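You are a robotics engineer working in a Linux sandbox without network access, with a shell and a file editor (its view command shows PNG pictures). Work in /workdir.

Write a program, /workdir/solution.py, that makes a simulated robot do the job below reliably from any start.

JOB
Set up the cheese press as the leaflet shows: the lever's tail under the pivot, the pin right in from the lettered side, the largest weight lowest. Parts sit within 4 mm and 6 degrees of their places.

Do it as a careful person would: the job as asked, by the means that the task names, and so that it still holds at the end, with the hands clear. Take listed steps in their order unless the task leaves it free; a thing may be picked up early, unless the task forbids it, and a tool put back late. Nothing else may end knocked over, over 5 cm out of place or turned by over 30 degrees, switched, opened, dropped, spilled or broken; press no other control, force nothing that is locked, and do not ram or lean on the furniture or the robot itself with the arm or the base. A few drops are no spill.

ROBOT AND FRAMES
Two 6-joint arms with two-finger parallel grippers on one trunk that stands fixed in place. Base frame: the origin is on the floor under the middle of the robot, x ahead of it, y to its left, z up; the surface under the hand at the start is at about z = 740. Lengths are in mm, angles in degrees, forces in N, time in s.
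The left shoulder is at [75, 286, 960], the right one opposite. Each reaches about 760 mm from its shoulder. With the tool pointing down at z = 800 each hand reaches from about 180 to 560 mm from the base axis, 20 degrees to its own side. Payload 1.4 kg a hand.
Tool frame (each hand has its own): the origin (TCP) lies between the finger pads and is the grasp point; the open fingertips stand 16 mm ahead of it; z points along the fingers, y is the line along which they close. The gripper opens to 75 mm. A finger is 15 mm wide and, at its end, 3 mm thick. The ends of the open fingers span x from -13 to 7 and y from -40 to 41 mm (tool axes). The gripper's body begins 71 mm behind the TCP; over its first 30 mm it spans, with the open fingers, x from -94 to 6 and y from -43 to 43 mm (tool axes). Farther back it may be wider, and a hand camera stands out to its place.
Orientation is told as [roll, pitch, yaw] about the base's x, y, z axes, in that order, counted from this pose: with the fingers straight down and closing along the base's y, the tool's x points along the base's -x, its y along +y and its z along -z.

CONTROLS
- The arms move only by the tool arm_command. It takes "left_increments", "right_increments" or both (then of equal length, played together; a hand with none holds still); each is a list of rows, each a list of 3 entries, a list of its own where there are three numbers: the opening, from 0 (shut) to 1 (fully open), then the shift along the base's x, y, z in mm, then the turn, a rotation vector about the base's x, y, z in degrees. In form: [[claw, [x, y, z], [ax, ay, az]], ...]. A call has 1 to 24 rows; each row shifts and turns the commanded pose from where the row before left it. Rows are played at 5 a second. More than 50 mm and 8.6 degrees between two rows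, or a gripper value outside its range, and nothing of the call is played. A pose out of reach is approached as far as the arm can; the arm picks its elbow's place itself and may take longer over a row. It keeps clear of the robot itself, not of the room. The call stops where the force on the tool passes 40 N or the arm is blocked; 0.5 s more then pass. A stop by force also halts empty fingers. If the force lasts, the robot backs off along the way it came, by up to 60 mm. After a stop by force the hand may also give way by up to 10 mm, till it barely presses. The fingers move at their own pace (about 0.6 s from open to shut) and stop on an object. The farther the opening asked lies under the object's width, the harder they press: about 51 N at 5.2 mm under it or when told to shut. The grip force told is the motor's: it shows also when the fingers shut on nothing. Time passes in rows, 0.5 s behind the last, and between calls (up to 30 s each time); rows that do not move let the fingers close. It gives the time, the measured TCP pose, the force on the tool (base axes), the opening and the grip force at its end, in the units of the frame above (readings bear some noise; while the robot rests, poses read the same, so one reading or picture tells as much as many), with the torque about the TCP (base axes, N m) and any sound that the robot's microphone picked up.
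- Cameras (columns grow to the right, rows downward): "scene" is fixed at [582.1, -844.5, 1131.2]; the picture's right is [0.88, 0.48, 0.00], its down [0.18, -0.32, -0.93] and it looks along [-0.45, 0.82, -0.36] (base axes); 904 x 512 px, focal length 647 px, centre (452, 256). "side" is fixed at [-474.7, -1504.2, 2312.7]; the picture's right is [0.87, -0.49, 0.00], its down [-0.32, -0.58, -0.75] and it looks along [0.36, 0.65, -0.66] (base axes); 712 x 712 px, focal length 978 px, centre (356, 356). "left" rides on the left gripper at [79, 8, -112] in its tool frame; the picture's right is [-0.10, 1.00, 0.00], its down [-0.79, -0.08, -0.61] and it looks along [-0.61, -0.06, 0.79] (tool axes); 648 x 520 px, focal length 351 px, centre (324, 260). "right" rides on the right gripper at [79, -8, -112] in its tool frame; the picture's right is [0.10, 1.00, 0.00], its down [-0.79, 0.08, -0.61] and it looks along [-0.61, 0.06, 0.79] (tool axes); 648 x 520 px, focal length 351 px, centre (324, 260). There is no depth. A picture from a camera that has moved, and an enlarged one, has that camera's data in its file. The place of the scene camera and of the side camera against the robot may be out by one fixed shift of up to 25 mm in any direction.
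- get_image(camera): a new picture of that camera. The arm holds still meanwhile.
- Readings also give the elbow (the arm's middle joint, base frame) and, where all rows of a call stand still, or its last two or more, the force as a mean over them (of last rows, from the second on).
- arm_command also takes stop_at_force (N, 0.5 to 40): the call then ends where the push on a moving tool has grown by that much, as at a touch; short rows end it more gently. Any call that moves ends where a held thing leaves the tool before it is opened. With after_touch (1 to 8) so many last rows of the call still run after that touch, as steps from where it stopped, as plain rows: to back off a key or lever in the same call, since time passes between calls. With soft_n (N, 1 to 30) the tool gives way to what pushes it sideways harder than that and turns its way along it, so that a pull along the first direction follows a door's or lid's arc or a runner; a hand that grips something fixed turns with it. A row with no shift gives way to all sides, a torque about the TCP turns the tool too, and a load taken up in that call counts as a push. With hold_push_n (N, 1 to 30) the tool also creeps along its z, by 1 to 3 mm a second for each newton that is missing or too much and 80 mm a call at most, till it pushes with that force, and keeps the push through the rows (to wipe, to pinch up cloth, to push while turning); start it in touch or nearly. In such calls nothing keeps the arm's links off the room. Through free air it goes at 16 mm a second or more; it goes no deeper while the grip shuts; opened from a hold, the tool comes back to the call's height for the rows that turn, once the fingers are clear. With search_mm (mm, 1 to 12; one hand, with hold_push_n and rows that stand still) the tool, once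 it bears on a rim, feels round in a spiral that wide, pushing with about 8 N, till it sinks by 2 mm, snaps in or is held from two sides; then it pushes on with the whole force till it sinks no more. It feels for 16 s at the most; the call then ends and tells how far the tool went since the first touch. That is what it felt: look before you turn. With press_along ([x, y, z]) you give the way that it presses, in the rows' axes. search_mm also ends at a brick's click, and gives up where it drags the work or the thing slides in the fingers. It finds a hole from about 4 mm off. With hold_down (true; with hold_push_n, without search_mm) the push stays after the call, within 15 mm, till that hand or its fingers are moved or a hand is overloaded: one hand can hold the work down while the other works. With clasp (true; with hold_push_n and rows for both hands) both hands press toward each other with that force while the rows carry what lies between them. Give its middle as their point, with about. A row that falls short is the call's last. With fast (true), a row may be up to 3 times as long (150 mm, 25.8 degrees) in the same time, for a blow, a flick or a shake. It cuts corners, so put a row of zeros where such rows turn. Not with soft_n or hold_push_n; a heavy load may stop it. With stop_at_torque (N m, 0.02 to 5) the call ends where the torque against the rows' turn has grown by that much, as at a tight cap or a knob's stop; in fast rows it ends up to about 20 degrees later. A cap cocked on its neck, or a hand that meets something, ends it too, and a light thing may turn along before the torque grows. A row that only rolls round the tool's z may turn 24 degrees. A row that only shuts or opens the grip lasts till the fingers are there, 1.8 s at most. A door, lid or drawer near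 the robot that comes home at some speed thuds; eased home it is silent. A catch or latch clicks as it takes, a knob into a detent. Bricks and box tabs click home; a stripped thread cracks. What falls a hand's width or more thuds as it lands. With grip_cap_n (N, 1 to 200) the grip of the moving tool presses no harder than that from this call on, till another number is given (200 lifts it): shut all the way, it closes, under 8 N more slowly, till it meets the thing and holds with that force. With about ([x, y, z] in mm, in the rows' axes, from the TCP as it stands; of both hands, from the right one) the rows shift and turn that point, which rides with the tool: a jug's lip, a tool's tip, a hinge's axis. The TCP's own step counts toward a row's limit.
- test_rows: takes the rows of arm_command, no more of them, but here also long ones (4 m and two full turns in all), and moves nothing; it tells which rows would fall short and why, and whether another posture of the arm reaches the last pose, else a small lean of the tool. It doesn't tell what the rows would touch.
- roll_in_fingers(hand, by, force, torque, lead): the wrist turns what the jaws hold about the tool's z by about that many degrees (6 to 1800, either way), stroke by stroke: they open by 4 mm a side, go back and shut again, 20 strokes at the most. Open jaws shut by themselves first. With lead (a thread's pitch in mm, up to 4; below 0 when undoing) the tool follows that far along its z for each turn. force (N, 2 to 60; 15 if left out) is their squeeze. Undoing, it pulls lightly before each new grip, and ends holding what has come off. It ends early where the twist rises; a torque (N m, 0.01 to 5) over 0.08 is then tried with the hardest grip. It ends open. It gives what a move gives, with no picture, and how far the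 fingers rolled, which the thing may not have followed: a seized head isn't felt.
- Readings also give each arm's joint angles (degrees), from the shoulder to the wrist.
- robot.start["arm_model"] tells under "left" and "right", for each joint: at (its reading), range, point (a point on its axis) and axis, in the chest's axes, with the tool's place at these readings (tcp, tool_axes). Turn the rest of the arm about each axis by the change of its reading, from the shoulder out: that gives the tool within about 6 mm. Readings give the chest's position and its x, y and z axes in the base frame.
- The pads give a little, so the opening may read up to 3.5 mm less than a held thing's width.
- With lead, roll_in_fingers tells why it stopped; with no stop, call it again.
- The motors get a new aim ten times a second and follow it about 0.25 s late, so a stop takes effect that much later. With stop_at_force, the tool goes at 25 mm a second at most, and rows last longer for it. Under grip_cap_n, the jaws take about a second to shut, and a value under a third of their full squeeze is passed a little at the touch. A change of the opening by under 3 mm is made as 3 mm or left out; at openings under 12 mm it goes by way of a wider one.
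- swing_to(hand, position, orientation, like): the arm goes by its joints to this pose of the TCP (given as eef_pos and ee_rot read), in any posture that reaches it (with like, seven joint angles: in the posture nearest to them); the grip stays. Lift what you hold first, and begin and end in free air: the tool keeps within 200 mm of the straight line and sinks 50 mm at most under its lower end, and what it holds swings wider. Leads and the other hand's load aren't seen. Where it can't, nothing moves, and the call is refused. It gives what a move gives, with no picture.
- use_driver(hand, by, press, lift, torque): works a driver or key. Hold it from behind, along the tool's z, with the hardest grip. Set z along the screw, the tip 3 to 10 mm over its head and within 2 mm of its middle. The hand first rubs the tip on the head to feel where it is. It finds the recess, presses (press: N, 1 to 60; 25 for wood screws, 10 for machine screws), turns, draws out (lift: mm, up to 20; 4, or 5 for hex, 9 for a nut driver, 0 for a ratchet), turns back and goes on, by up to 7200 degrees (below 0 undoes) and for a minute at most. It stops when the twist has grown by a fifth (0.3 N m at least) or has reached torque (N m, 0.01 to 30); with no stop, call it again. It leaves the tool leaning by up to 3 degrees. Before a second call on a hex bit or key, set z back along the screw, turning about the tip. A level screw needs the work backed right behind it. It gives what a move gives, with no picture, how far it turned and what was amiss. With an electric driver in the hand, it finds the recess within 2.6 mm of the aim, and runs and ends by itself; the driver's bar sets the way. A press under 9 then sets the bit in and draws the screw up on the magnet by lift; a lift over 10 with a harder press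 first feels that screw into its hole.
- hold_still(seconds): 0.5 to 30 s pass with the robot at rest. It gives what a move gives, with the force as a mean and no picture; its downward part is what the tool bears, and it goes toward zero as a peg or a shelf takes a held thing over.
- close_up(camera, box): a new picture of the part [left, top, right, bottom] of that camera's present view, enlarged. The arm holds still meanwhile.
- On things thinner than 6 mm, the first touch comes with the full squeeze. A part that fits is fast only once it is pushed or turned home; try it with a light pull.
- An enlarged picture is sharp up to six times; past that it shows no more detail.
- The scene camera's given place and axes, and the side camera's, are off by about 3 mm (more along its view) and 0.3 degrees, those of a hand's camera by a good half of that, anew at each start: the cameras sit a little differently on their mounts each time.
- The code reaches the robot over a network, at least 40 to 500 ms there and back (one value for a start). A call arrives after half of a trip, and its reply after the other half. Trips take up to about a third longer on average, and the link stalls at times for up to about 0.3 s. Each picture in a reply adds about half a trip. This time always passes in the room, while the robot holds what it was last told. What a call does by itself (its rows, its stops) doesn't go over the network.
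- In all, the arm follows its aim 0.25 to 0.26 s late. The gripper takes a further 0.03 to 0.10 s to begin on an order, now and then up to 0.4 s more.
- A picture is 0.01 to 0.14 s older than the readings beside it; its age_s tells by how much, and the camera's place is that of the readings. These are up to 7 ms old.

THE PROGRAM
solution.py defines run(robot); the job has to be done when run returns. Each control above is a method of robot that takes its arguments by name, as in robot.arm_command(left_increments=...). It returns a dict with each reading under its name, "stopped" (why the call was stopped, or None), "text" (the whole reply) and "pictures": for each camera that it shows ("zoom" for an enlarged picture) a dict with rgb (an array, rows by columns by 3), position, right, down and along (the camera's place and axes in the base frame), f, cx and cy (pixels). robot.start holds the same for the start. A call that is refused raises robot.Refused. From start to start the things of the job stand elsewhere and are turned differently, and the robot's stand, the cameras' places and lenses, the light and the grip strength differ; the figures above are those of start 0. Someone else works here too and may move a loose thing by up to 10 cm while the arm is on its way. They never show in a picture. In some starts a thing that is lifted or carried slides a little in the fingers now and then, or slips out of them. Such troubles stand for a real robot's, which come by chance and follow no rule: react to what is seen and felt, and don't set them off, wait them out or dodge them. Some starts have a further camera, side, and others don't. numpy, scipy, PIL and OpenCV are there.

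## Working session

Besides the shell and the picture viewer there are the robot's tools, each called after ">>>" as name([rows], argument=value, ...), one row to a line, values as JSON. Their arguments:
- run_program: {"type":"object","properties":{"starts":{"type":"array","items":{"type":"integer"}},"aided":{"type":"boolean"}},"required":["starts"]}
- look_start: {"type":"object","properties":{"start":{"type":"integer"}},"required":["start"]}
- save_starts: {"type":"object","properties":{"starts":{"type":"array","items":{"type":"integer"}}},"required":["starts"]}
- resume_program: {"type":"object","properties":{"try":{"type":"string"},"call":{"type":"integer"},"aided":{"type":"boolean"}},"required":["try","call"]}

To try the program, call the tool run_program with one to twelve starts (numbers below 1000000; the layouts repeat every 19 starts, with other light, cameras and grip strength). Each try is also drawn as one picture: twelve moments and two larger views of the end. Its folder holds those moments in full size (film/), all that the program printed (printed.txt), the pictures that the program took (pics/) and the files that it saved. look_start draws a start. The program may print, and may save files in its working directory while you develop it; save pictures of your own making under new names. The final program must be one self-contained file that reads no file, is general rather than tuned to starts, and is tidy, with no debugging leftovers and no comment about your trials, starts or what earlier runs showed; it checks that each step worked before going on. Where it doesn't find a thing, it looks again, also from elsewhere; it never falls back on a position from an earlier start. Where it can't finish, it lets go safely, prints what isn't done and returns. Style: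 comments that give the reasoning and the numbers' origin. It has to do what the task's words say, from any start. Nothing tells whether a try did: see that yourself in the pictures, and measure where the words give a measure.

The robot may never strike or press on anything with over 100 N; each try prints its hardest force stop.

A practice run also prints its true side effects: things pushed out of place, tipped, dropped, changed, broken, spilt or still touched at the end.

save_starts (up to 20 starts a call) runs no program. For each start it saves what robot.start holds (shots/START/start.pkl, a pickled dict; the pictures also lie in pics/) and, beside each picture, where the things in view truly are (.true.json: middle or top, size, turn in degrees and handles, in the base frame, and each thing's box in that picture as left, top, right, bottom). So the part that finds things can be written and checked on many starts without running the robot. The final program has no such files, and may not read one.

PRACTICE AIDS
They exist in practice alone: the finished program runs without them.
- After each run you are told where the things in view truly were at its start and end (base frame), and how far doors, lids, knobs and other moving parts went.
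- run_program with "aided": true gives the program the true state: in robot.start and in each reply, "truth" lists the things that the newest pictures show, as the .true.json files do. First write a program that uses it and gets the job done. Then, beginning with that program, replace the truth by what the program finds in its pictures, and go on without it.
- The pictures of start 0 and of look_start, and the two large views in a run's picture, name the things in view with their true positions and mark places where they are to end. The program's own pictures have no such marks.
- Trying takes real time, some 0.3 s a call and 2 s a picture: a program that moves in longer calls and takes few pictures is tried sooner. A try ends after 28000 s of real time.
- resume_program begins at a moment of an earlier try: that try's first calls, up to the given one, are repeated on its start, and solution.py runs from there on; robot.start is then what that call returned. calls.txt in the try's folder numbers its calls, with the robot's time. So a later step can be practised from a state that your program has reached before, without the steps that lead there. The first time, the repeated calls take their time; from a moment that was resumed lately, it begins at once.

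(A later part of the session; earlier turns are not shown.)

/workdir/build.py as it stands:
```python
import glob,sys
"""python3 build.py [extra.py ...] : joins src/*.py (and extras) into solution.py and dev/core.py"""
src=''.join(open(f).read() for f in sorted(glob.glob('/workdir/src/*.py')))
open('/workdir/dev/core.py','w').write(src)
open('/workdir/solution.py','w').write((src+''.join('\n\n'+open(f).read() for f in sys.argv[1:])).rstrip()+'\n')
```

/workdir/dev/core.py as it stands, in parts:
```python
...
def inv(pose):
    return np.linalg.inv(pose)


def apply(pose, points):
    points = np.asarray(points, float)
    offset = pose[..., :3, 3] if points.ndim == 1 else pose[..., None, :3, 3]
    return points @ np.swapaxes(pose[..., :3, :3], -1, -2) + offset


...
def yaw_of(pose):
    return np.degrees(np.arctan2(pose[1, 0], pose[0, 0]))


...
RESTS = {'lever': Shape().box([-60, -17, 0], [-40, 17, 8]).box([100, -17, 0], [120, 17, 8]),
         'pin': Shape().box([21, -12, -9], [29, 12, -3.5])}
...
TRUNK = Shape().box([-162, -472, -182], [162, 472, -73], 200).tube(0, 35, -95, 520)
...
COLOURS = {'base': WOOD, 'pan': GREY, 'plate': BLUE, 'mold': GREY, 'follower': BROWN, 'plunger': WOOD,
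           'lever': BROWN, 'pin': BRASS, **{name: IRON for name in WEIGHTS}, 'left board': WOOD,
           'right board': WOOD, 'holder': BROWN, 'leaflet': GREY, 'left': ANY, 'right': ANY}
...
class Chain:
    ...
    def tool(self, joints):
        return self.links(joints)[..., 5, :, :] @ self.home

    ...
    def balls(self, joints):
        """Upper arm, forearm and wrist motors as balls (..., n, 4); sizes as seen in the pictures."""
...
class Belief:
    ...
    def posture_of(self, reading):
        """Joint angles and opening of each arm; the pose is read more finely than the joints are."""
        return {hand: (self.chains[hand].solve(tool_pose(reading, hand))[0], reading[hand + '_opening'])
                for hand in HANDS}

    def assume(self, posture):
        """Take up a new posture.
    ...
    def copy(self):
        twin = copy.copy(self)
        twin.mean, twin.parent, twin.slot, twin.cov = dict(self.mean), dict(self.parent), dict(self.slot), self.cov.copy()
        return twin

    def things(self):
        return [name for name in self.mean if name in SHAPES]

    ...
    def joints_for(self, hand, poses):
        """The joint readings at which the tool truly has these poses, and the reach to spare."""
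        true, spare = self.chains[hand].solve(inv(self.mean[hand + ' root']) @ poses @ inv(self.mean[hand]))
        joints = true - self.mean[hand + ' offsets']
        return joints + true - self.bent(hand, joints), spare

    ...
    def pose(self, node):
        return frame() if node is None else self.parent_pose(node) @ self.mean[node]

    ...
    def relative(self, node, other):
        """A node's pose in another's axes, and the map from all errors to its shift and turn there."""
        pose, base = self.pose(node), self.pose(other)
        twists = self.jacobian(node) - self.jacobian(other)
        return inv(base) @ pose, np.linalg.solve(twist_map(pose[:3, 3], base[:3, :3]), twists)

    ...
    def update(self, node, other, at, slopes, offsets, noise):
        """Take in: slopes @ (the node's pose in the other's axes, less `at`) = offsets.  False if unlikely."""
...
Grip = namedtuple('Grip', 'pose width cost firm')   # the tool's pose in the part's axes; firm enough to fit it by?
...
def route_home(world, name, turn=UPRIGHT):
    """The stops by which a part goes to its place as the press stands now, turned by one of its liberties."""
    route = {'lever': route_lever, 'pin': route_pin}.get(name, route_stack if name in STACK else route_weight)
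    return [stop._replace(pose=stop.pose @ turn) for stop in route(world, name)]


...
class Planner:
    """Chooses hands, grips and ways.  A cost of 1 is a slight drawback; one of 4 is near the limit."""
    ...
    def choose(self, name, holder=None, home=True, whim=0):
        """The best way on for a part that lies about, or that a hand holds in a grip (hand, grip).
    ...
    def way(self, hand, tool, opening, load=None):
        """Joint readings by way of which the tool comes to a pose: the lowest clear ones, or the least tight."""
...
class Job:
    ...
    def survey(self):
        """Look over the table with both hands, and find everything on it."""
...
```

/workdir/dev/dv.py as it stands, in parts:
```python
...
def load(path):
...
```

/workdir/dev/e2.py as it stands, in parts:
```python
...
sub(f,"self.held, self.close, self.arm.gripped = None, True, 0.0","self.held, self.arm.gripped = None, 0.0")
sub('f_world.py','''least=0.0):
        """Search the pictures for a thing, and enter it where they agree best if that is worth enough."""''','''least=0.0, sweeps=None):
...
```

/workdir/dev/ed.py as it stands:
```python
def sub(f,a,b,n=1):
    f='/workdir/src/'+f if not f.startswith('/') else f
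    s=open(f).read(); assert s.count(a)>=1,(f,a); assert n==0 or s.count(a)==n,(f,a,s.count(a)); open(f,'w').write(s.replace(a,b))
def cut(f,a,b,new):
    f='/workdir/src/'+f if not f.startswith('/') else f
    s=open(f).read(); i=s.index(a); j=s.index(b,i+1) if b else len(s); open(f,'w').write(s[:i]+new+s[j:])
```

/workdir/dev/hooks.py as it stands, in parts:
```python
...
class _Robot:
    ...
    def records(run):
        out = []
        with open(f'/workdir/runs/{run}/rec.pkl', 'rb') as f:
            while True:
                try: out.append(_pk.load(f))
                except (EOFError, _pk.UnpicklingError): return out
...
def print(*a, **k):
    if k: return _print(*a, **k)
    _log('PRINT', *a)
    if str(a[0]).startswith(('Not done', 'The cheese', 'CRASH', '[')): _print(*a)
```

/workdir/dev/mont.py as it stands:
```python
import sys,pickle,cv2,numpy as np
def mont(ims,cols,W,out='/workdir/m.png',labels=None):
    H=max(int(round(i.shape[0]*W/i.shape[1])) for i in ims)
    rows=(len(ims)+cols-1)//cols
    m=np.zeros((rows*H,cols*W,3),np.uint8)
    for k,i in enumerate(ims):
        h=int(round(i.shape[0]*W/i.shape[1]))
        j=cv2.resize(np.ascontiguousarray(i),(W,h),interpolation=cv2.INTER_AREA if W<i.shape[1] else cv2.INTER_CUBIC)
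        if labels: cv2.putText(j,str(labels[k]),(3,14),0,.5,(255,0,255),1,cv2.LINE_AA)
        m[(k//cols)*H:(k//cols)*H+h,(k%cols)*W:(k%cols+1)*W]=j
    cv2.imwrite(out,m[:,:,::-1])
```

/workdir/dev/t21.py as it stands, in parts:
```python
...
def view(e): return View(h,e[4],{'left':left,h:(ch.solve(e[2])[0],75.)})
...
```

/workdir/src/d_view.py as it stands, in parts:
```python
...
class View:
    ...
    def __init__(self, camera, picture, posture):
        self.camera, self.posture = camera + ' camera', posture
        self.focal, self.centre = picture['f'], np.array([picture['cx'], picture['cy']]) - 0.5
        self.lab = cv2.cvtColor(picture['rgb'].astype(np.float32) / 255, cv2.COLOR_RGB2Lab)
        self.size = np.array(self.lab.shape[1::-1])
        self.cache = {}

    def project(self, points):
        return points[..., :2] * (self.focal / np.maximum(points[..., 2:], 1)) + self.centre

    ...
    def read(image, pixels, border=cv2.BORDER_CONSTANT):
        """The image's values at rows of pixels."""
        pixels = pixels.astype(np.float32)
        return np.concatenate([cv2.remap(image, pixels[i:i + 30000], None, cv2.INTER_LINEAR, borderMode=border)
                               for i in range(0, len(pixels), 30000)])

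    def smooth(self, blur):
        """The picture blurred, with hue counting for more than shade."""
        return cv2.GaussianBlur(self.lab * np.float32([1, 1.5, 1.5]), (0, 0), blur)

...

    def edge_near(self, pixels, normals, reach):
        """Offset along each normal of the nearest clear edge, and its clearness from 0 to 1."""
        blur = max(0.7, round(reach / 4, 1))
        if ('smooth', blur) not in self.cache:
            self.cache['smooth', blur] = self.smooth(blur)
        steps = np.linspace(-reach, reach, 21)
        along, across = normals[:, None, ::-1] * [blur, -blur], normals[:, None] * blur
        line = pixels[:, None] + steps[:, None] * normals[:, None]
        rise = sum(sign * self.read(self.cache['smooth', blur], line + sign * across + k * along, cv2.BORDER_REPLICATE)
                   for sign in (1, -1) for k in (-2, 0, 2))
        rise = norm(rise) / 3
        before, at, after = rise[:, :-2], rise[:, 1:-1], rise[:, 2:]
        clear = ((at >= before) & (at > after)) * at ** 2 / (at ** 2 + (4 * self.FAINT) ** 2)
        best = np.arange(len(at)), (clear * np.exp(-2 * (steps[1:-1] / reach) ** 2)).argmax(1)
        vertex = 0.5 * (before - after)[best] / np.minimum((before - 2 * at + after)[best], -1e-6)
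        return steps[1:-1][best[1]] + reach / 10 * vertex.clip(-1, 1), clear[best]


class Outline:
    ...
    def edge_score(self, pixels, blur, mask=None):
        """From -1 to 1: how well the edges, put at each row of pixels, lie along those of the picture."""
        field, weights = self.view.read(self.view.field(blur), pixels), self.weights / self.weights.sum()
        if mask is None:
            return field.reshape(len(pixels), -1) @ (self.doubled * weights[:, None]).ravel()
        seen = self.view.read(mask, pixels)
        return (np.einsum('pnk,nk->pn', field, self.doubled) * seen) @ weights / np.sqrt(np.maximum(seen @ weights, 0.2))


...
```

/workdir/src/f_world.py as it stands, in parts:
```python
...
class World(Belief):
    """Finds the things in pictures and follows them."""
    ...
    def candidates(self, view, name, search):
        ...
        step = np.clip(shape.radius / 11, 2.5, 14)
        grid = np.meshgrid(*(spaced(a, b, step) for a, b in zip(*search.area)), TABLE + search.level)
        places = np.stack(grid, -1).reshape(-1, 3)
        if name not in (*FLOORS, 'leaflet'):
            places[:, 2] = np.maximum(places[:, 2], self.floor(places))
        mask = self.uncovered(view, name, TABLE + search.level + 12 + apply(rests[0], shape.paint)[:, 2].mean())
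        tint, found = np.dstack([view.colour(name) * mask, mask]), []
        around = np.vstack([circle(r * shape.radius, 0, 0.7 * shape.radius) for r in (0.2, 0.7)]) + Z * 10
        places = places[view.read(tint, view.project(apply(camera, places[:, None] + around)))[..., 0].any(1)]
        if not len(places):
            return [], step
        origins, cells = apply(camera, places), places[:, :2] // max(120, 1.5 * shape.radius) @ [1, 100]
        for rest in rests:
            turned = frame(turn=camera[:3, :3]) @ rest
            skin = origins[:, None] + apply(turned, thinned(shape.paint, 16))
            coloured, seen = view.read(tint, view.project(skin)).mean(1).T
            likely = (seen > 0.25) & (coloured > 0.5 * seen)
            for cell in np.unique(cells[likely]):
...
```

```bash
cd /workdir; sed -n 260,500p src/j_job.py; cat dev/hooks.py; cat dev/t62.py
```

```text
                return False
            if self.excess(name, aim()) < 0 or aim().tight and norm(self.lead * [0.3, 0.3, 1]) > 5.5:
                break
        stop = aim()
        return self.excess(name, stop._replace(slack=np.maximum(stop.slack, LOOSE * stop.tight * (stop.out == 0)))) < 1.5

    def retreat(self, name, route, index, first):
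        """Lead the held part back from before one stop to an earlier one.  If it sticks, it can be left there."""
        self.relax()
        for back in range(index - 1, first - 1, -1):
            for tries in range(4):
                if self.miss(name, route()[back])[:3] @ route()[back].out < 2.5:
                    break
                self.step(name, route()[back], least=-np.inf)
            else:
                if route()[back].tight:
                    self.let_go(name, SUPPORTS[name])
                    raise Failure(f'the {name} sticks')
        self.freed()

    def feed(self, name, route, index=1):
        """Lead the held part through the stops of route(), which follows what the pictures show.

        Where it is held up, it goes back and tries again, ever farther to one side or another.  Just short
        of its seat it is better let go: then it lines itself up, and can be pushed on with a new grip.
        """
        tight, jams, aside = [stop.tight for stop in route()], 0, ORIGIN

        def aim():
            stop = route()[index]
            return stop._replace(pose=stop.pose @ frame(aside * (stop.out == 0)))

        while index < len(tight):
            if self.reach(name, aim) or index == len(tight) - 1:
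                if tight[index]:
                    aside = ORIGIN
                else:
                    self.freed()
                if tight[index + 1:index + 3] == [False, True]:
                    self.glance(name)
                index += 1
                continue
            jams += 1
            if jams == self.JAMS:
                raise Failure(f'the {name} does not go in')
            aside = 0.35 * (jams - 1) * np.cos(2.4 * jams + np.array([0, np.pi / 2, 0]))
            gate = max(i for i in range(1, index + 1) if not tight[i])
            first = gate if gate == 1 or tight[gate - 1] else gate - 1
            self.retreat(name, route, index, first)
            index = first

    # The steps with one part

    def take(self, name, whim):
        """Go to a part, steering by sight, and grip it."""
        world, self.part = self.world, name
        plan = self.planner.choose(name, whim=whim)
        grip, opening = plan.grip, opening_to_take(plan.grip.width)
        world.relabel(name, plan.likeness)
        self.go_to(plan.hand, backed(world.pose(name) @ grip.pose, HOVER), opening)
        for distance in (22, 0, 0, 0):
            if not self.sees(name):
                self.lose(name, 'is not where it was')
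            tool = backed(world.pose(name) @ grip.pose, distance)
            if norm(world.pose(self.hand)[:3, 3] - tool[:3, 3]) < 1.5:
                break
            self.close = True
            self.arm.glide(tool)
        width = self.arm.grip(0)
        if abs(width - grip.width + 1) > 5:
            self.arm.grip(opening)
            raise Failure(f'the fingers missed the {name}')
        self.held, self.arm.gripped, self.lead = grip, width, ORIGIN
        world.attach(name, self.hand)
        world.loosen(name, spread([1, 1.5, 1], [2.5, 2, 2.5]), PAD)

    def bring(self, name, home):
        """Carry the held part to its place, or to where it is to be put down, and let go."""
        world = self.world
        grip = self.held._replace(pose=world.relative(self.hand, name)[0])
        plan = self.planner.choose(name, (self.hand, grip), home)

        def route():
            return route_home(world, name, plan.pose) if plan.home else route_down(plan.pose)

        if plan.home:
            # Before going down to the press, see that nobody has moved it.
            self.go_to(self.hand, self.tool_for(name, route()[0].pose), grip.width, name, 110)
            if not self.seen(self.watch(name), 'base', spread(3, 1)) and not self.seen(self.glance('base'), 'base', spread(3, 1)):
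                self.lose('base', 'has moved')
        self.go_to(self.hand, self.tool_for(name, route()[0].pose), grip.width, name)
        self.close, self.lead = True, ORIGIN
        self.watch(name, point=route()[0].point)
        self.feed(name, route)
        self.let_go(name, SUPPORTS[name] if plan.home else None)

    def push_on(self, name):
        """Lead home a held part that is in the press already, after easing it back if it is free to go."""
        self.watch(name, touch=True)
        index, route = self.station(name), partial(route_home, self.world, name, turn_now(self.world, name))
        if trapped(self.world, name):
            last = len(route()) - 1
            if name == 'lever':
                self.retreat(name, route, last, last - 1)
                self.reach(name, lambda: route()[last - 1])
                self.freed()
            self.feed(name, route, last)
        elif index:
            self.retreat(name, route, index, index - 1)
            self.feed(name, route, max(index - 1, 1))
        else:
            return
        self.let_go(name, SUPPORTS[name])

    def let_go(self, name, support):
        self.relax()
        width, self.held = self.held.width, None
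        self.world.attach(name, support)
        self.world.loosen(name, spread(0.8, 1.5))
        self.arm.grip(opening_to_leave(width))
        if support:
            self.shake(name)

    def back_off(self, name):
        """Bring the hand into free air, with the part if it holds it, and see where the part is."""
        world = self.world
        if self.held and not self.arm.holds():
            self.held, self.arm.gripped = None, 0.0
            world.attach(name, None)
            self.lost.add(name)
        if not self.close:
            return
        if self.held and trapped(world, name):
            self.let_go(name, SUPPORTS[name])
        if self.held and self.station(name):
            self.retreat(name, partial(route_home, world, name, turn_now(world, name)), self.station(name) + 1, 1)
        self.close = False
        tools = np.array([backed(world.pose(self.hand), rise) for rise in (HOVER, 30, 15, 0)])
        self.arm.glide(tools[np.isfinite(self.planner.strain(self.hand, tools)[0]).argmax()])
        if self.held:
            self.watch(name)
        elif name not in self.lost:
            near = self.seen(self.look(name), name)
            if not self.seen(self.glance(name), name, spread(0, 0) if near else spread(6, 8)) and not near:
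                self.lose(name, 'is not where it was left')

    def install(self, name, limit=1.0):
        """Take a part to its place.  Whatever goes wrong, go on from what is then seen and felt.

        The limit of its fault is well within the job's, and widens a little with each new grip.
        """
        world, self.part, troubles, takes, fits = self.world, name, 0, 0, 0
        while troubles < self.TROUBLES and takes < self.TROUBLES:
            try:
                self.back_off(self.part)
                for thing in ('base', name):
                    if thing in self.lost:
                        self.locate(thing)
                if self.held:
                    fits += 1
                    self.bring(self.part, home=fits < 3)
                elif fault(world, name) < limit + 0.1 * max(takes - 1, 0):
                    return self.accept(name)
                else:
                    if not self.station(name):
                        self.mend(ORDER[:ORDER.index(name)])
                    takes, fits = takes + 1, 0
                    self.take(name, whim=max(0, takes - 2))
                    if self.station(name) or trapped(world, name):
                        self.push_on(name)
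            except Failure as trouble:
                troubles, self.close, self.lead = troubles + 1, True, ORIGIN
                print(f'{name}: {trouble}')
        raise Failure(f'the {name} would not go to its place')

    def mend(self, parts):
        """Put right what later steps have pushed out of line; if that fails, it is not tried again.

        A pinned plunger is moved by way of the lever, which comes last because pushing the pin may swing it.
        Under the weights, the lever is only moved if it comes near the job's limit itself.
        """
        for part in ('pin', 'lever') if trapped(self.world, 'lever') else ('plunger', 'lever'):
            limit = 1.9 if part == 'lever' and 'large weight' in self.done else 1.3
            if part in parts and self.mends and (part in self.lost or fault(self.world, part) > limit):
                mends, self.mends = self.mends, 0
                self.install(part, limit - 0.15)
                self.mends = mends - 1

    def accept(self, name):
        """A part in the stack stands level on the one below and within its gap, which sharpens the belief."""
        world = self.world
        world.attach(name, SUPPORTS[name])
        if name in STACK:
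            below, height, _, gap = STACK[name]
            rise = height - (STACK[below][1] if below in STACK else 0)
            seat = frame(rise * Z, yaw_of(world.mean[name]) * Z)
            world.constrain(name, below, seat, [0.6 * gap, 0.6 * gap, 0.3], [0.3, 0.3, 90])
        if name not in self.done:
            self.done.append(name)

    def work(self):
        for name in ORDER:
            if name not in self.done:
                self.install(name)
        self.mend(ORDER)

    def withdraw(self):
        """Put down a part that is still held, if need be on what lies under it, and bring the hands clear."""
        for attempt in range(4):
            try:
                if self.held and attempt > 1:
                    self.arm.lower()
                    self.let_go(self.part, None)
                self.back_off(self.part)
                if self.held:
                    self.bring(self.part, home=False)
                    self.back_off(self.part)
                for hand in HANDS:
                    self.park(hand)
                return
            except Failure as trouble:
                print(f'Clearing the hands: {trouble}')

    def undone(self):
        """The parts that a last look does not find in their places."""
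        if self.done:
            self.glance('mold' if 'mold' in self.done else 'base')
        return [name for name in ORDER if name not in self.done or name in self.lost or fault(self.world, name) > 2]


def run(robot):
    job = Job(robot)
    try:
        job.survey()
        job.work()
    except Failure as trouble:
        print(f'Giving up: {trouble}')
    job.withdraw()
    undone = job.undone()
    print(f'Not done: {", ".join(undone)}' if undone else 'The cheese press is set up.')
# ---- development hooks (not part of the final program)
import pickle as _pk, time as _tm, sys as _sy
_sy.path.insert(0, '/workdir/dev')
from truthlib import truths as _truths
np.set_printoptions(suppress=True, precision=1, linewidth=200)
_LIMIT, _SECONDS = 260, 5000
_LOG = open('log.txt', 'w'); _REC = open('rec.pkl', 'wb'); _T0 = _tm.time(); _S = {'t': 0, 'n': 0, 'truth': {}, 'pic': None, 'calls': 0}
def _log(*a): print('%4.0f %5.1f c%d' % (_tm.time() - _T0, _S['t'], _S['calls']), *a, file=_LOG, flush=True)
def _rec(*a): _pk.dump(a, _REC); _REC.flush()
class _Robot:
    def __init__(s, r, start=None): s.r = r; s.start = start or r.start; s.Refused = r.Refused; _rec('start', {k: v for k, v in s.start.items()})
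    def __getattr__(s, k):
        def call(**kw):
            rep = getattr(s.r, k)(**kw); _S['t'] = rep.get('t', _S['t']); _S['calls'] += 1
            if 'truth' in rep: _S['truth'].update(_truths(rep['truth']))
            if rep.get('pictures'):
                p = dict(list(rep['pictures'].values())[0]); p['rgb'] = cv2.imencode('.png', p['rgb'])[1]; _S['n'] += 1
                _rec('pic', _S['n'], kw, p, dict(_S['truth']))
            else:
                _rec('call', k, kw, {a: b for a, b in rep.items() if a not in ('pictures', 'truth')})
                if rep['stopped'] or any('out of reach' in a for a in rep): _log('STOP', rep['stopped'], [(a, rep[a]) for a in rep if 'reach' in a or 'eef_pos' in a or 'wrist_force' in a])
            _S['rep'] = rep if not rep.get('pictures') else _S.get('rep')
            return rep
        return call
def _state(w): return {k: getattr(w, k) for k in ('mean', 'parent', 'slot', 'cov', 'posture')}
def _wrap(cls, name, before=None, after=None):
    f = getattr(cls, name)
    def g(s, *a, **k):
        x = before(s, *a, **k) if before else None
        try: r = f(s, *a, **k)
        except Failure as e: _log('FAIL in', name, e); raise
        if after: after(s, r, x, *a, **k)
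        return r
    setattr(cls, name, g)
def _short(n): return n.split()[0][:5] + ('B' if 'board' in n else '')
def _fits(r): return ' '.join(f"{_short(n)}:{f.quality:.2f}{'' if f.taken else '!'}" for n, f in r.items())
_wrap(Job, 'look', lambda s, *a: _rec('state', _S['n'] + 1, _state(s.world), a), lambda s, r, x, *a: _log('look#%d' % _S['n'], s.hand[0], _fits(r)))
_wrap(Job, 'zoom', lambda s, *a: _rec('state', _S['n'] + 1, _state(s.world), a), lambda s, r, x, *a: _log('zoom#%d' % _S['n'], a[0][0], _fits(r)))
_wrap(Job, 'glance', None, lambda s, r, x, n: _log('   glanced', _vs(s, n)))
_wrap(Job, 'seen', None, lambda s, r, x, fits, n, *a: None if n in fits and fits[n].taken else _log('   wide', n, '%.1f' % np.sqrt(a[0][0, 0] if a else 36), r))
def _vs(s, name):
    T = _S['truth']
    if name not in T or 'base' not in T or 'base' not in s.world.mean: return ''
    t, e = (inv(T['base']) @ T[name])[:3, 3] - [0, 0, .5], s.world.relative(name, 'base')[0][:3, 3]
    return 'true %s est-true %s' % (t, e - t)
def _after_step(s, r, x, name, stop, **k):
    _S['steps'] = _S.get('steps', 0) + 1
    if _S['steps'] > _LIMIT or _tm.time() - _T0 > _SECONDS: raise SystemError('dev limit')
    _log('   step', 'b' if 'least' in k else 'T' if stop.tight else 'f', 'was', x[:3], 'miss', s.miss(name, stop), 'ex %.1f' % s.excess(name, stop), 'lead', s.lead, _vs(s, name), 'F', _S['rep'].get(s.hand + '_wrist_force'))
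_wrap(Job, 'step', lambda s, name, stop, **k: s.miss(name, stop), _after_step)
_wrap(Arm, 'grip', None, lambda s, r, x, o: _log(' grip', o, '->', r))
_wrap(Planner, 'choose', None, lambda s, p, x, n, *a, **k: _log('PLAN', n, p.hand, 'cost %.1f' % p.cost, 'home' if p.home else 'down %s' % p.pose[:3, 3], 'pad', apply(p.grip.pose, PAD), 'lean %.0f' % np.degrees(np.arcsin(-p.grip.pose[2, 0]))))
_wrap(Planner, 'way', None, None)
_wrap(World, 'find', None, lambda s, r, x, n, *a, **k: _log('find', n, r, (s.pose(n)[:3, 3], 'tilt %.0f' % tilt_of(s.pose(n))) if r else '', _S['truth'][n][:3, 3] if n in _S['truth'] else ''))
_wrap(Job, 'take', lambda s, n, **k: _log('== take', n), None)
_wrap(Job, 'locate', lambda s, n, **k: _log('== locate', n), None)
_wrap(Job, 'back_off', None, None)
_wrap(Job, 'push_on', lambda s, n: _log('== push', n, s.station(n)), lambda s, r, x, n: _log('   LEFT', n, _vs(s, n)))
_wrap(Job, 'retreat', lambda s, n, r, *a: _log('   retreat', *a), None)
_wrap(Job, 'undone', None, lambda s, r, x: [_log('FINAL', n, _vs(s, n)) for n in s.done] + [_log('UNDONE', r)])
_wrap(Job, 'bring', lambda s, n, **k: _log('== bring', n), lambda s, r, x, n, **k: _log('   LEFT', n, _vs(s, n)))
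_wrap(Job, 'accept', lambda s, n: _log('   HOME', n, _vs(s, n), 'turn', rotvec(s.world.relative(n, 'base')[0])), None)
_run = run
def run(robot):
    try: _run(_Robot(robot))
    except Exception:
        import traceback; _log('CRASH', traceback.format_exc()); print('CRASH')
    finally: _log('END')

def _restore(robot):
    """dev only: rebuild the Job from an earlier try's record (dev/res.txt lists: run call)"""
    def records(run):
        out = []
        with open(f'/workdir/runs/{run}/rec.pkl', 'rb') as f:
            while True:
                try: out.append(_pk.load(f))
                except (EOFError, _pk.UnpicklingError): return out
    best = None
    for line in open('/workdir/dev/res.txt'):
        run, call = line.split()[:2]; call = int(call); R = records(run); start = R[0][1]
        n = start.get('_calls', 0); state = rep = None; T = {}; pics = start.get('_pics', 0)
        for r in R:
            if r[0] in ('call', 'pic'):
                if n == call: break
                n += 1
                if r[0] == 'call': rep = r[3]
                else: T = r[4]; pics = r[1]
            if r[0] == 'state': state = r[2]
        if state is None: state = next(r[2] for r in R if r[0] == 'state')
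        rests = start.get('_rests') or {k: next(r[2] for r in R if r[0] == 'state')['mean'][k] for k in RESTS}
        d = abs(rep['t'] - robot.start.get('t', rep['t'])) + sum(norm(np.subtract(rep[k], robot.start[k])) for k in ('left_eef_pos', 'right_eef_pos'))
        if best is None or d < best[0]: best = d, run, call, start, state, rep, T, pics, rests, line.split()[2:]
    d, run, call, start, state, rep, T, pics, rests, words = best
    now = robot.start; start = dict(start, _calls=call, _pics=pics, _rests=rests); _S.update(calls=call, n=pics, truth=dict(T), rep=rep)
    job = Job(_Robot(robot, start)); w = job.world; job.planner.fixtures += [(RESTS[k], p) for k, p in rests.items()]; vars(w).update(copy.deepcopy(state)); w.assume(w.posture_of(now))
    job.done = list(ORDER[:[n.split()[0] for n in ORDER].index(words[0])])
    for name in job.done: w.attach(name, SUPPORTS[name])
    job.hand = max(HANDS, key=lambda h: norm(w.pose(h)[:3, 3] - job.lookout(h, *job.PARKING)[:3, 3])); job.parked = HANDS.keys() - {job.hand}
    for h in HANDS: job.arms[h].opening = now[h + '_opening']
    _log('RESUMED', run, call, 'mismatch %.1f' % d, job.hand, job.done)
    return job
def run(robot):
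    try:
        if 'arm_model' in robot.start and robot.start['t'] < 1: _run(_Robot(robot))
        else: _go(_restore(robot))
    except Exception:
        import traceback; _log('CRASH', traceback.format_exc()); print('CRASH')
    finally: _log('END')
def _go(job): job.work(); job.withdraw(); print(job.undone())
_fault = fault
def fault(world, name):
    r = _fault(world, name)
    if 0.8 < r < 8:
        stop = route_home(world, name)[-1]; pose = inv(stop.pose @ frame((stop.slack @ abs(stop.out) - 1.3) * stop.out)) @ world.pose(name)
        _log('   fault', name, '%.2f' % r, apply(pose, stop.point) - stop.point, rotvec(pose))
    return r
_print = print
def print(*a, **k):
    if k: return _print(*a, **k)
    _log('PRINT', *a)
    if str(a[0]).startswith(('Not done', 'The cheese', 'CRASH', '[')): _print(*a)
from dv import *
np.set_printoptions(suppress=True,precision=0,linewidth=200)
R=records('021_start0'); S=[r for r in R if r[0]=='state']; st=[r for r in S if r[2]['parent'].get('pan')=='right'][0]
w=World(R[0][1]); vars(w).update(copy.deepcopy(st[2])); p=Planner(w); p.fixtures+=[(s,w.pose(n)) for n,s in RESTS.items()]
g=Grip(w.relative('right','pan')[0],3.2,0,True); pl=p.choose('pan',('right',g)); tool=route_home(w,'pan',pl.pose)[0].pose@g.pose
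print(w.pose('right')[:3,3],tool[:3,3],w.posture['right'][0],w.joints_for('right',tool)[0],w.pose('left')[:3,3])
og=p.gaps; names=['trunk','rest','rest']+[n for n in w.things() if n!='pan']+['other arm']
def gaps(balls,obs):
    r=og(balls,obs)
    if balls.shape[0]>2:
        i=np.unravel_index((r+ 1e3*((np.arange(len(r))<3)|(np.arange(len(r))>len(r)-4))[:,None]).argmin(),r.shape); b=balls[i]
        print(len(r),i,'%.0f'%r[i],b,[n for n,o in zip(names,obs) if og(b[None],[o])[0]<r[i]+.1])
    return r

try: print(len(p.way('right',tool,3.2,"pan")))
except Failure as e: print(e)
```

```bash
cd /workdir/dev; cat dv.py | head -60; cat ed.py; cat sm.py; cat lg.py; ls; free -m; cat /sys/fs/cgroup/memory.max /sys/fs/cgroup/memory.peak /sys/fs/cgroup/memory.events 2>/dev/null
```

```text
from core import *
import pickle,time,sys
from mont import mont
NAMES={'cheese press base':'base','whey pan':'pan','draining plate':'plate','cheese mold':'mold','curd follower':'follower','forked plunger':'plunger','press lever':'lever','plunger pin':'pin','large iron weight':'large weight','medium iron weight':'medium weight','small iron weight':'small weight','cheese press leaflet':'leaflet'}
def truths(truth):
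    P={}
    for t in truth:
        n=NAMES.get(t['name'])
        if t['name'].endswith('parts board'): n='right board' if t['size'][2]>20 else 'left board'
        if n=='pin': P[n]=frame(t['centre'],[0,0,t['yaw']+90])@frame([-12,0,0])
        elif n=='leaflet': P[n]=frame(t['centre'],[0,0,t['yaw']+90])@frame([-96.5,0,-t['size'][2]/2])
        elif n: P[n]=frame(t['centre'],[0,0,t['yaw']])@frame([{'base':-50,'lever':-49}.get(n,0),0,-t['size'][2]/2])
    return P
def overlay(w,view,rgb,scale=1,names=None,fits=None):
    w=w.copy(); w.assume(view.posture)
    im=cv2.resize(rgb,None,fx=scale,fy=scale,interpolation=cv2.INTER_CUBIC); cam=inv(w.pose(view.camera))
    for n in names or w.things():
        pose=fits[n].pose if fits and n in fits else cam@w.pose(n)
        o=Outline(view,solids_shape(n,view),pose,w.solids(view,n))
        for u in (view.project(o.points)+.5)*scale-.5: cv2.circle(im,(int(u[0]*16),int(u[1]*16)),10,(255,0,0),-1,cv2.LINE_AA,4)
    return im
def load(path):
    L=pickle.load(open(path,'rb')); st=L[0][1]; w=World(st); V=[]; P=truths(st['truth'])
    for e in L:
        if e[0]=='pic':
            v=View(e[1],e[3],w.posture_of(e[4])); v.rgb=e[3]['rgb']; V.append(v)
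    for e in L:
        if e[0]=='pic': P.update(truths(e[5]['truth']))
    S={}
    for c in ('right','left','scene'):
        S[c]=View(c,st['pictures'][c],w.posture_of(st)); S[c].rgb=st['pictures'][c]['rgb']
    return w,V,S,P
def records(run):
    out=[]
    with open(f'/workdir/runs/{run}/rec.pkl','rb') as f:
        while True:
            try: out.append(pickle.load(f))
            except (EOFError,pickle.UnpicklingError): return out
def at_look(R,n):
    """world as it was before look n, the view, and the truth"""
    w=World(R[0][1]); st=next(r for r in R if r[0]=='state' and r[1]==n); vars(w).update(copy.deepcopy(st[2]))
    r=next(r for r in R if r[0]=='pic' and r[1]==n); p=dict(r[3]); p['rgb']=cv2.imdecode(p['rgb'],-1)
    v=View(r[2]['camera'],p,w.posture); v.rgb=p['rgb']
    return w,v,r[4]
def sub(f,a,b,n=1):
    f='/workdir/src/'+f if not f.startswith('/') else f
    s=open(f).read(); assert s.count(a)>=1,(f,a); assert n==0 or s.count(a)==n,(f,a,s.count(a)); open(f,'w').write(s.replace(a,b))
def cut(f,a,b,new):
    f='/workdir/src/'+f if not f.startswith('/') else f
    s=open(f).read(); i=s.index(a); j=s.index(b,i+1) if b else len(s); open(f,'w').write(s[:i]+new+s[j:])
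import sys,re,glob
for d in sorted(glob.glob(f'/workdir/runs/{sys.argv[1]}*')):
    if len(sys.argv)>2 and d.split('start')[-1] not in sys.argv[2:]: continue
    out=[]; l=''; last=''; rep=0
    for l in open(d+'/log.txt'):
        c=l.split()[2] if len(l.split())>2 else ''
        if '== bring' in l or '== push' in l: out.append('\n  '+c+' '+('*' if 'push' in l else '')+l.split('==')[1].split()[1][:5]+' ')
        elif ' step ' in l: out.append(l.split(' step ')[1][0])
        elif 'PLAN' in l and ' down ' in l: out.append('v')
        elif 'HOME' in l: out.append(' H'+re.sub(r' +',' ',l[l.find('true')+4:l.find('est-true')].strip()).replace('[ ','['))
        elif 'FAIL in' in l and any('FAIL in '+k in l for k in ('take','bring','locate','back_off','push_on')):
            m=l.split('FAIL in')[1].strip()[:60]
            if m!=last: out.append('\n  ! '+c+' '+m)
            last=m
        elif 'CRASH' in l and 'PRINT' not in l: out.append('\n   CRASH')
    s=re.sub(r'(.)\1{3,}',lambda m:f'{m.group(1)}{len(m.group(0))}' if m.group(1) in 'fTb' else m.group(0),''.join(out))
    print(d.split('/')[-1],s,'\n  ',l.strip()[:40])
"""lg.py RUN_startN c0 c1 [all]: compact log"""
import sys,re
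prev=''
for l in open(f'/workdir/runs/{sys.argv[1]}/log.txt'):
    w=l.split()
    if len(w)<4 or not re.fullmatch(r'c\d+',w[2]): continue
    if not int(sys.argv[2])<=int(w[2][1:])<=int(sys.argv[3]): continue
    if len(sys.argv)<5 and ('look#' in l or 'zoom#' in l or 'PRINT' in l): continue
    s=' '.join(w[3:]).replace('[ ','[').replace(' ]',']').replace('est-true','e').replace('step ','').replace('. ',' ').replace('.]',']')
    s=re.sub(r' was \[[^]]*\]','',s)
    if s!=prev and 'FAIL in' not in s or 'FAIL in take' in s and s!=prev and '== take' not in prev: print(w[2],s[:165])
    prev=s
__pycache__
calib.py
calib2.py
core.py
cr2.py
crop.py
dv.py
e1.py
e2.py
ed.py
exp1.py
exp2.py
exp3.py
exp4.py
exp5.py
explore.py
fits.pkl
fits2.pkl
fr.py
geo.py
hooks.py
lg.py
meas.py
mont.py
pl.py
res.txt
sm.py
t1.py
t10.py
t11.py
t12.py
t13.py
t14.py
t15.py
t16.py
t17.py
t18.py
t19.py
t2.py
t20.py
t21.py
t22.py
t3.py
t3.txt
t30.py
t31.py
t32.py
t33.py
t34.py
t35.py
t36.py
t37.py
t38.py
t4.py
t40.py
t41.py
t42.py
t43.py
t44.py
t45.py
t46.py
t47.py
t48.py
t49.py
t5.py
t50.py
t51.py
t52.py
t53.py
t54.py
t6.py
t60.py
t61.py
t62.py
t7.py
t8.py
t9.py
tr.py
truthlib.py
               total        used        free      shared  buff/cache   available
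Mem:            3984         355        3109          13         755        3629
Swap:              0           0           0
```

```bash
cd /workdir/dev; cat > replay.py <<'E'
"""replay.py RUN_startN : offline survey from the recorded replies (timing, memory, accuracy)"""
from dv import *
import resource
np.set_printoptions(suppress=True,precision=1,linewidth=200)
class Replay:
    class Refused(Exception): pass
    def __init__(s,run):
        s.R=[]
        with open(f'/workdir/runs/{run}/rec.pkl','rb') as f:
            while sum(r[0]=='pic' for r in s.R)<9: s.R.append(pickle.load(f))
        s.start=s.R[0][1]; s.pics=[i for i,r in enumerate(s.R) if r[0]=='pic']; s.k=0
    def arm_command(s,**kw):
        i=s.pics[min(s.k,8)]
        return next(r for r in s.R[i::-1] if r[0]=='call')[3]
    def get_image(s,camera):
        r=s.R[s.pics[s.k]]; s.k+=1; p=dict(r[3]); p['rgb']=cv2.imdecode(p['rgb'],-1); s.T=r[4]
        return {'pictures':{camera:p}}
if __name__=='__main__':
    r=Replay(sys.argv[1]); j=Job(r); j.go_to=lambda hand,*a,**k: j.world.assume(j.world.posture_of(r.arm_command())); j.park=lambda h: j.world.assume(j.world.posture_of(r.arm_command()))
    t=time.process_time(); j.survey(); w=j.world
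    print('cpu %.0f s'%(time.process_time()-t),'peak MB',resource.getrusage(resource.RUSAGE_SELF).ru_maxrss//1024,'lost',j.lost)
    for n in w.things():
        if n in r.T and n!='base': print(n,(w.relative(n,'base')[0]-inv(r.T['base'])@r.T[n])[:3,3],end='; ')
E
export OMP_NUM_THREADS=1; python3 replay.py 021_start0
```

```text
cpu 106 s peak MB 647 lost set()
mold [ 0.3  1.5 -0.5]; follower [-0.5  0.9 -0.8]; pan [ 0.2 -1.5 -1.2]; plate [-0.4 -0.7 -1.5]; lever [ 0.7 -2.5  0.6]; right board [ 0.   0.9 -1.2]; left board [-0.6 -1.1 -0.8]; large weight [-0.5  0.9 -1.2]; medium weight [-0.5  1.4 -0.8]; small weight [-1.2 -2.8 -0.1]; pin [-0.5  0.2 -1.5]; plunger [-0.6  0.9 -0.8]; leaflet [-16.5   1.5  -9.9]; 
```

```bash
cd /workdir/dev; cat > e3.py <<'E'
from ed import *
sub('d_view.py',"""        self.size = np.array(self.lab.shape[1::-1])
        self.cache = {}
""","""        self.size = np.array(self.lab.shape[1::-1])
""")
cut('d_view.py','    def smooth(self, blur):','    def edge_near(', '''    @lru_cache(maxsize=4)
    def smooth(self, blur):
        """The picture blurred, with hue counting for more than shade."""
        return cv2.GaussianBlur(self.lab * np.float32([1, 1.5, 1.5]), (0, 0), blur)

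    @lru_cache(maxsize=24)
    def field(self, blur):
        """Edge direction as cosine and sine of its double angle, of length 1 at a clear edge."""
        image = self.smooth(0.6 * blur)
        u, v = cv2.Sobel(image, -1, 1, 0) / 8, cv2.Sobel(image, -1, 0, 1) / 8
        power = (u * u + v * v).sum(2, keepdims=True) + self.FAINT ** 2 * min(1, 2.5 / blur) ** 2
        field = np.dstack([(u * u - v * v).sum(2), (2 * u * v).sum(2)]) / power
        return cv2.GaussianBlur(field, (0, 0), 0.5 * blur)

    @lru_cache(maxsize=9)
    def colour(self, name):
        """1 where the picture has the thing's colour."""
        return cv2.inRange(cv2.GaussianBlur(self.lab, (0, 0), 1), *zip(*COLOURS[name])) / np.float32(255)

''')
sub('d_view.py',"""        if ('smooth', blur) not in self.cache:
            self.cache['smooth', blur] = self.smooth(blur)
""","")
sub('d_view.py',"self.read(self.cache['smooth', blur], line","self.read(self.smooth(blur), line")
sub('d_view.py',"""        field, weights = self.view.read(self.view.field(blur), pixels), self.weights / self.weights.sum()
""","""        blur = 2 ** (round(2 * np.log2(max(blur, 1))) / 2)      # in half octaves, so that fields can be reused
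        field, weights = self.view.read(self.view.field(blur), pixels), self.weights / self.weights.sum()
""")
E
PYTHONPATH=. python3 e3.py; cd ..; python3 build.py dev/hooks.py; cd dev;  export OMP_NUM_THREADS=1; python3 replay.py 021_start0
```

```text
cpu 99 s peak MB 443 lost set()
mold [ 0.3  1.5 -0.5]; follower [-0.5  0.9 -0.8]; pan [ 0.2 -1.5 -1.2]; plate [-0.4 -0.7 -1.5]; lever [ 0.7 -2.5  0.6]; right board [ 0.   0.9 -1.2]; left board [-0.6 -1.1 -0.8]; large weight [-0.5  0.9 -1.2]; medium weight [-0.5  1.4 -0.8]; small weight [-1.2 -2.8 -0.1]; pin [-0.5  0.2 -1.5]; plunger [-0.6  0.9 -0.8]; leaflet [-16.5   1.5  -9.9]; 
```

```bash
cd /workdir/dev; cat > e3.py <<'E'
from ed import *
sub('d_view.py',"@lru_cache(maxsize=24)","@lru_cache(maxsize=12)")
sub('f_world.py',"""        places = places[view.read(tint, view.project(apply(camera, places[:, None] + around)))[..., 0].any(1)]
""","""        places = places[sum(view.read(tint, view.project(apply(camera, places + side))[:, None])[:, 0, 0] for side in around) > 0]
""")
E
PYTHONPATH=. python3 e3.py; cd ..; python3 build.py dev/hooks.py; cd dev;  export OMP_NUM_THREADS=1; python3 replay.py 021_start0 & 
cat > t62.py <<'E'
from dv import *
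np.set_printoptions(suppress=True,precision=0,linewidth=200)
R=records('021_start0'); S=[r for r in R if r[0]=='state']; st=[r for r in S if r[2]['parent'].get('pan')=='right'][0]
w=World(R[0][1]); vars(w).update(copy.deepcopy(st[2])); p=Planner(w); p.fixtures+=[(s,w.pose(n)) for n,s in RESTS.items()]
g=Grip(w.relative('right','pan')[0],3.2,0,True); pl=p.choose('pan',('right',g)); tool=route_home(w,'pan',pl.pose)[0].pose@g.pose
print(w.pose('right')[:3,3],tool[:3,3],w.posture['right'][0],w.joints_for('right',tool)[0],w.pose('left')[:3,3])
print(w.chains['right'].low,w.chains['right'].high)
print({n:w.pose(n)[:3,3] for n in w.things()}, yaw_of(w.pose('base')))
og=p.gaps; names=['rest','rest']+[n for n in w.things() if n!='pan']+['other arm']
def gaps(balls,obs):
    r=og(balls,obs)
    if balls.shape[0]>2 and len(obs)>1:
        r=np.minimum(r,og(balls,[(TRUNK,w.chest)])+20*(balls[...,3]==0))
        i=np.unravel_index((r+ 1e3*((np.arange(len(r))<3)|(np.arange(len(r))>len(r)-4))[:,None]).argmin(),r.shape); b=balls[i]
        print(len(r),i,'%.0f'%r[i],b,[n for n,o in zip(names+['trunk'],obs+[(TRUNK,w.chest)]) if og(b[None],[o])[0]<r[i]+.1])
    return og(balls,obs)
p.gaps=gaps
try: print(len(p.way('right',tool,3.2,"pan")))
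except Failure as e: print(e)
E
python3 t62.py; wait
```

```text
[272. 197. 811.] [341. -53. 813.] [68. 58. 55. 43. 93.  5.] [ 44.  24. 116.  19. 100.  25.] [ 256.  432. 1000.]
[-148.  -88.    2.  -88.    2. -118.] [173. 118. 175.  88. 178. 118.]
{'mold': array([ 211., -297.,  750.]), 'follower': array([ 333., -306.,  749.]), 'pan': array([220., 228., 787.]), 'plate': array([374., 236., 747.]), 'lever': array([240., 345., 750.]), 'base': array([326.,   7., 739.]), 'right board': array([ 303., -356.,  739.]), 'left board': array([293., 263., 738.]), 'large weight': array([ 283., -417.,  749.]), 'medium weight': array([ 353., -418.,  749.]), 'small weight': array([ 453., -383.,  749.]), 'pin': array([ 192., -417.,  758.]), 'plunger': array([ 418., -306.,  749.]), 'holder': array([ 419., -306.,  749.]), 'leaflet': array([483.,   3., 731.])} -87.17763341843866
32 (np.int64(14), np.int64(90)) -24 [323.  98. 843.   5.] ['base']
36 (np.int64(16), np.int64(90)) -24 [323.  98. 844.   5.] ['base']
36 (np.int64(16), np.int64(136)) -24 [306.  87. 918.  18.] ['base']
39 (np.int64(17), np.int64(426)) -20 [321.  97. 846.   0.] ['base']
42 (np.int64(16), np.int64(239)) -14 [305. 103. 916.   7.] ['base']
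45 (np.int64(18), np.int64(176)) -10 [338.  97. 913.   2.] ['base']
45 (np.int64(17), np.int64(338)) -8 [305.  96. 917.   0.] ['base']
48 (np.int64(30), np.int64(420)) 0 [310.  76. 925.   0.] ['base']
47 (np.int64(37), np.int64(319)) 1 [335.  77. 873.   0.] ['base']
51 (np.int64(40), np.int64(319)) -2 [337.  79. 879.   0.] ['base']
51 (np.int64(39), np.int64(319)) -4 [340.  82. 890.   0.] ['base']
54 (np.int64(45), np.int64(319)) -5 [341.  83. 860.   0.] ['base']
44 (np.int64(21), np.int64(130)) -23 [303. 107. 919.  18.] ['base']
43 (np.int64(4), np.int64(333)) -33 [108. 240. 831.   0.] ['trunk']
44 (np.int64(4), np.int64(421)) -32 [110. 233. 834.   0.] ['trunk']
47 (np.int64(4), np.int64(421)) -22 [120. 234. 843.   0.] ['trunk']
48 (np.int64(5), np.int64(321)) -15 [127. 223. 848.   0.] ['trunk']
50 (np.int64(4), np.int64(346)) -9 [133. 234. 856.   0.] ['trunk']
53 (np.int64(3), np.int64(346)) -5 [137. 235. 857.   0.] ['trunk']
52 (np.int64(4), np.int64(346)) -3 [139. 237. 862.   0.] ['trunk']
57 (np.int64(45), np.int64(319)) -4 [309.  80. 890.   0.] ['base']
56 (np.int64(45), np.int64(332)) -6 [306.  83. 898.   0.] ['base']
56 (np.int64(43), np.int64(432)) -6 [304.  82. 899.   0.] ['base']
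37 (np.int64(15), np.int64(137)) -25 [337. 102. 894.  18.] ['base']
39 (np.int64(16), np.int64(137)) -25 [339.  98. 917.  18.] ['base']
36 (np.int64(13), np.int64(337)) -20 [323.  97. 845.   0.] ['base']
37 (np.int64(13), np.int64(412)) -10 [307. 104. 856.   0.] ['base']
40 (np.int64(17), np.int64(411)) -8 [305.  93. 886.   0.] ['base']
39 (np.int64(17), np.int64(359)) -8 [339.  99. 907.   0.] ['base']
43 (np.int64(14), np.int64(412)) -5 [304. 111. 917.   0.] ['base']
45 (np.int64(37), np.int64(332)) 1 [345.  77. 865.   0.] ['base']
48 (np.int64(40), np.int64(332)) -1 [344.  79. 864.   0.] ['base']
49 (np.int64(38), np.int64(345)) -3 [344.  81. 883.   0.] ['base']
57 (np.int64(47), np.int64(345)) -5 [341.  83. 873.   0.] ['base']
51 (np.int64(8), np.int64(261)) -22 [151. 187. 865.  11.] ['trunk']
49 (np.int64(8), np.int64(334)) -34 [ 65. 207. 833.   0.] ['trunk']
50 (np.int64(5), np.int64(435)) -34 [104. 180. 832.   0.] ['trunk']
51 (np.int64(4), np.int64(420)) -33 [102. 264. 834.   0.] ['trunk']
53 (np.int64(3), np.int64(421)) -32 [110. 237. 834.   0.] ['trunk']
52 (np.int64(4), np.int64(421)) -26 [116. 239. 840.   0.] ['trunk']
56 (np.int64(4), np.int64(422)) -18 [124. 207. 849.   0.] ['trunk']
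56 (np.int64(4), np.int64(321)) -16 [126. 228. 845.   0.] ['trunk']
60 (np.int64(4), np.int64(321)) -15 [126. 230. 852.   0.] ['trunk']
58 (np.int64(4), np.int64(321)) -10 [132. 231. 850.   0.] ['trunk']
61 (np.int64(53), np.int64(319)) -9 [311.  85. 853.   0.] ['base']
41 (np.int64(5), np.int64(148)) -15 [297.  73. 875.  18.] ['base']
42 (np.int64(4), np.int64(145)) -14 [307. 109. 917.   8.] ['base']
40 (np.int64(16), np.int64(335)) -13 [332. 102. 847.   0.] ['base']
40 (np.int64(5), np.int64(148)) -11 [295.  70. 920.  18.] ['base']
40 (np.int64(13), np.int64(348)) -8 [339.  95. 884.   0.] ['base']
43 (np.int64(15), np.int64(322)) -8 [338.  95. 901.   0.] ['base']
44 (np.int64(13), np.int64(286)) -8 [338. 110. 915.   0.] ['base']
47 (np.int64(41), np.int64(332)) 0 [345.  78. 838.   0.] ['base']
55 (np.int64(47), np.int64(345)) -1 [344.  79. 843.   0.] ['base']
58 (np.int64(50), np.int64(345)) -3 [342.  81. 842.   0.] ['base']
61 (np.int64(54), np.int64(345)) -3 [340.  80. 844.   0.] ['base']
the right arm has no clear way
cpu 101 s peak MB 280 lost set()
mold [ 0.3  1.5 -0.5]; follower [-0.5  0.9 -0.8]; pan [ 0.2 -1.5 -1.2]; plate [-0.4 -0.7 -1.5]; lever [ 0.7 -2.5  0.6]; right board [ 0.   0.9 -1.2]; left board [-0.6 -1.1 -0.8]; large weight [-0.5  0.9 -1.2]; medium weight [-0.5  1.4 -0.8]; small weight [-1.2 -2.8 -0.1]; pin [-0.5  0.2 -1.5]; plunger [-0.6  0.9 -0.8]; leaflet [-16.5   1.5  -9.9]; 
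```

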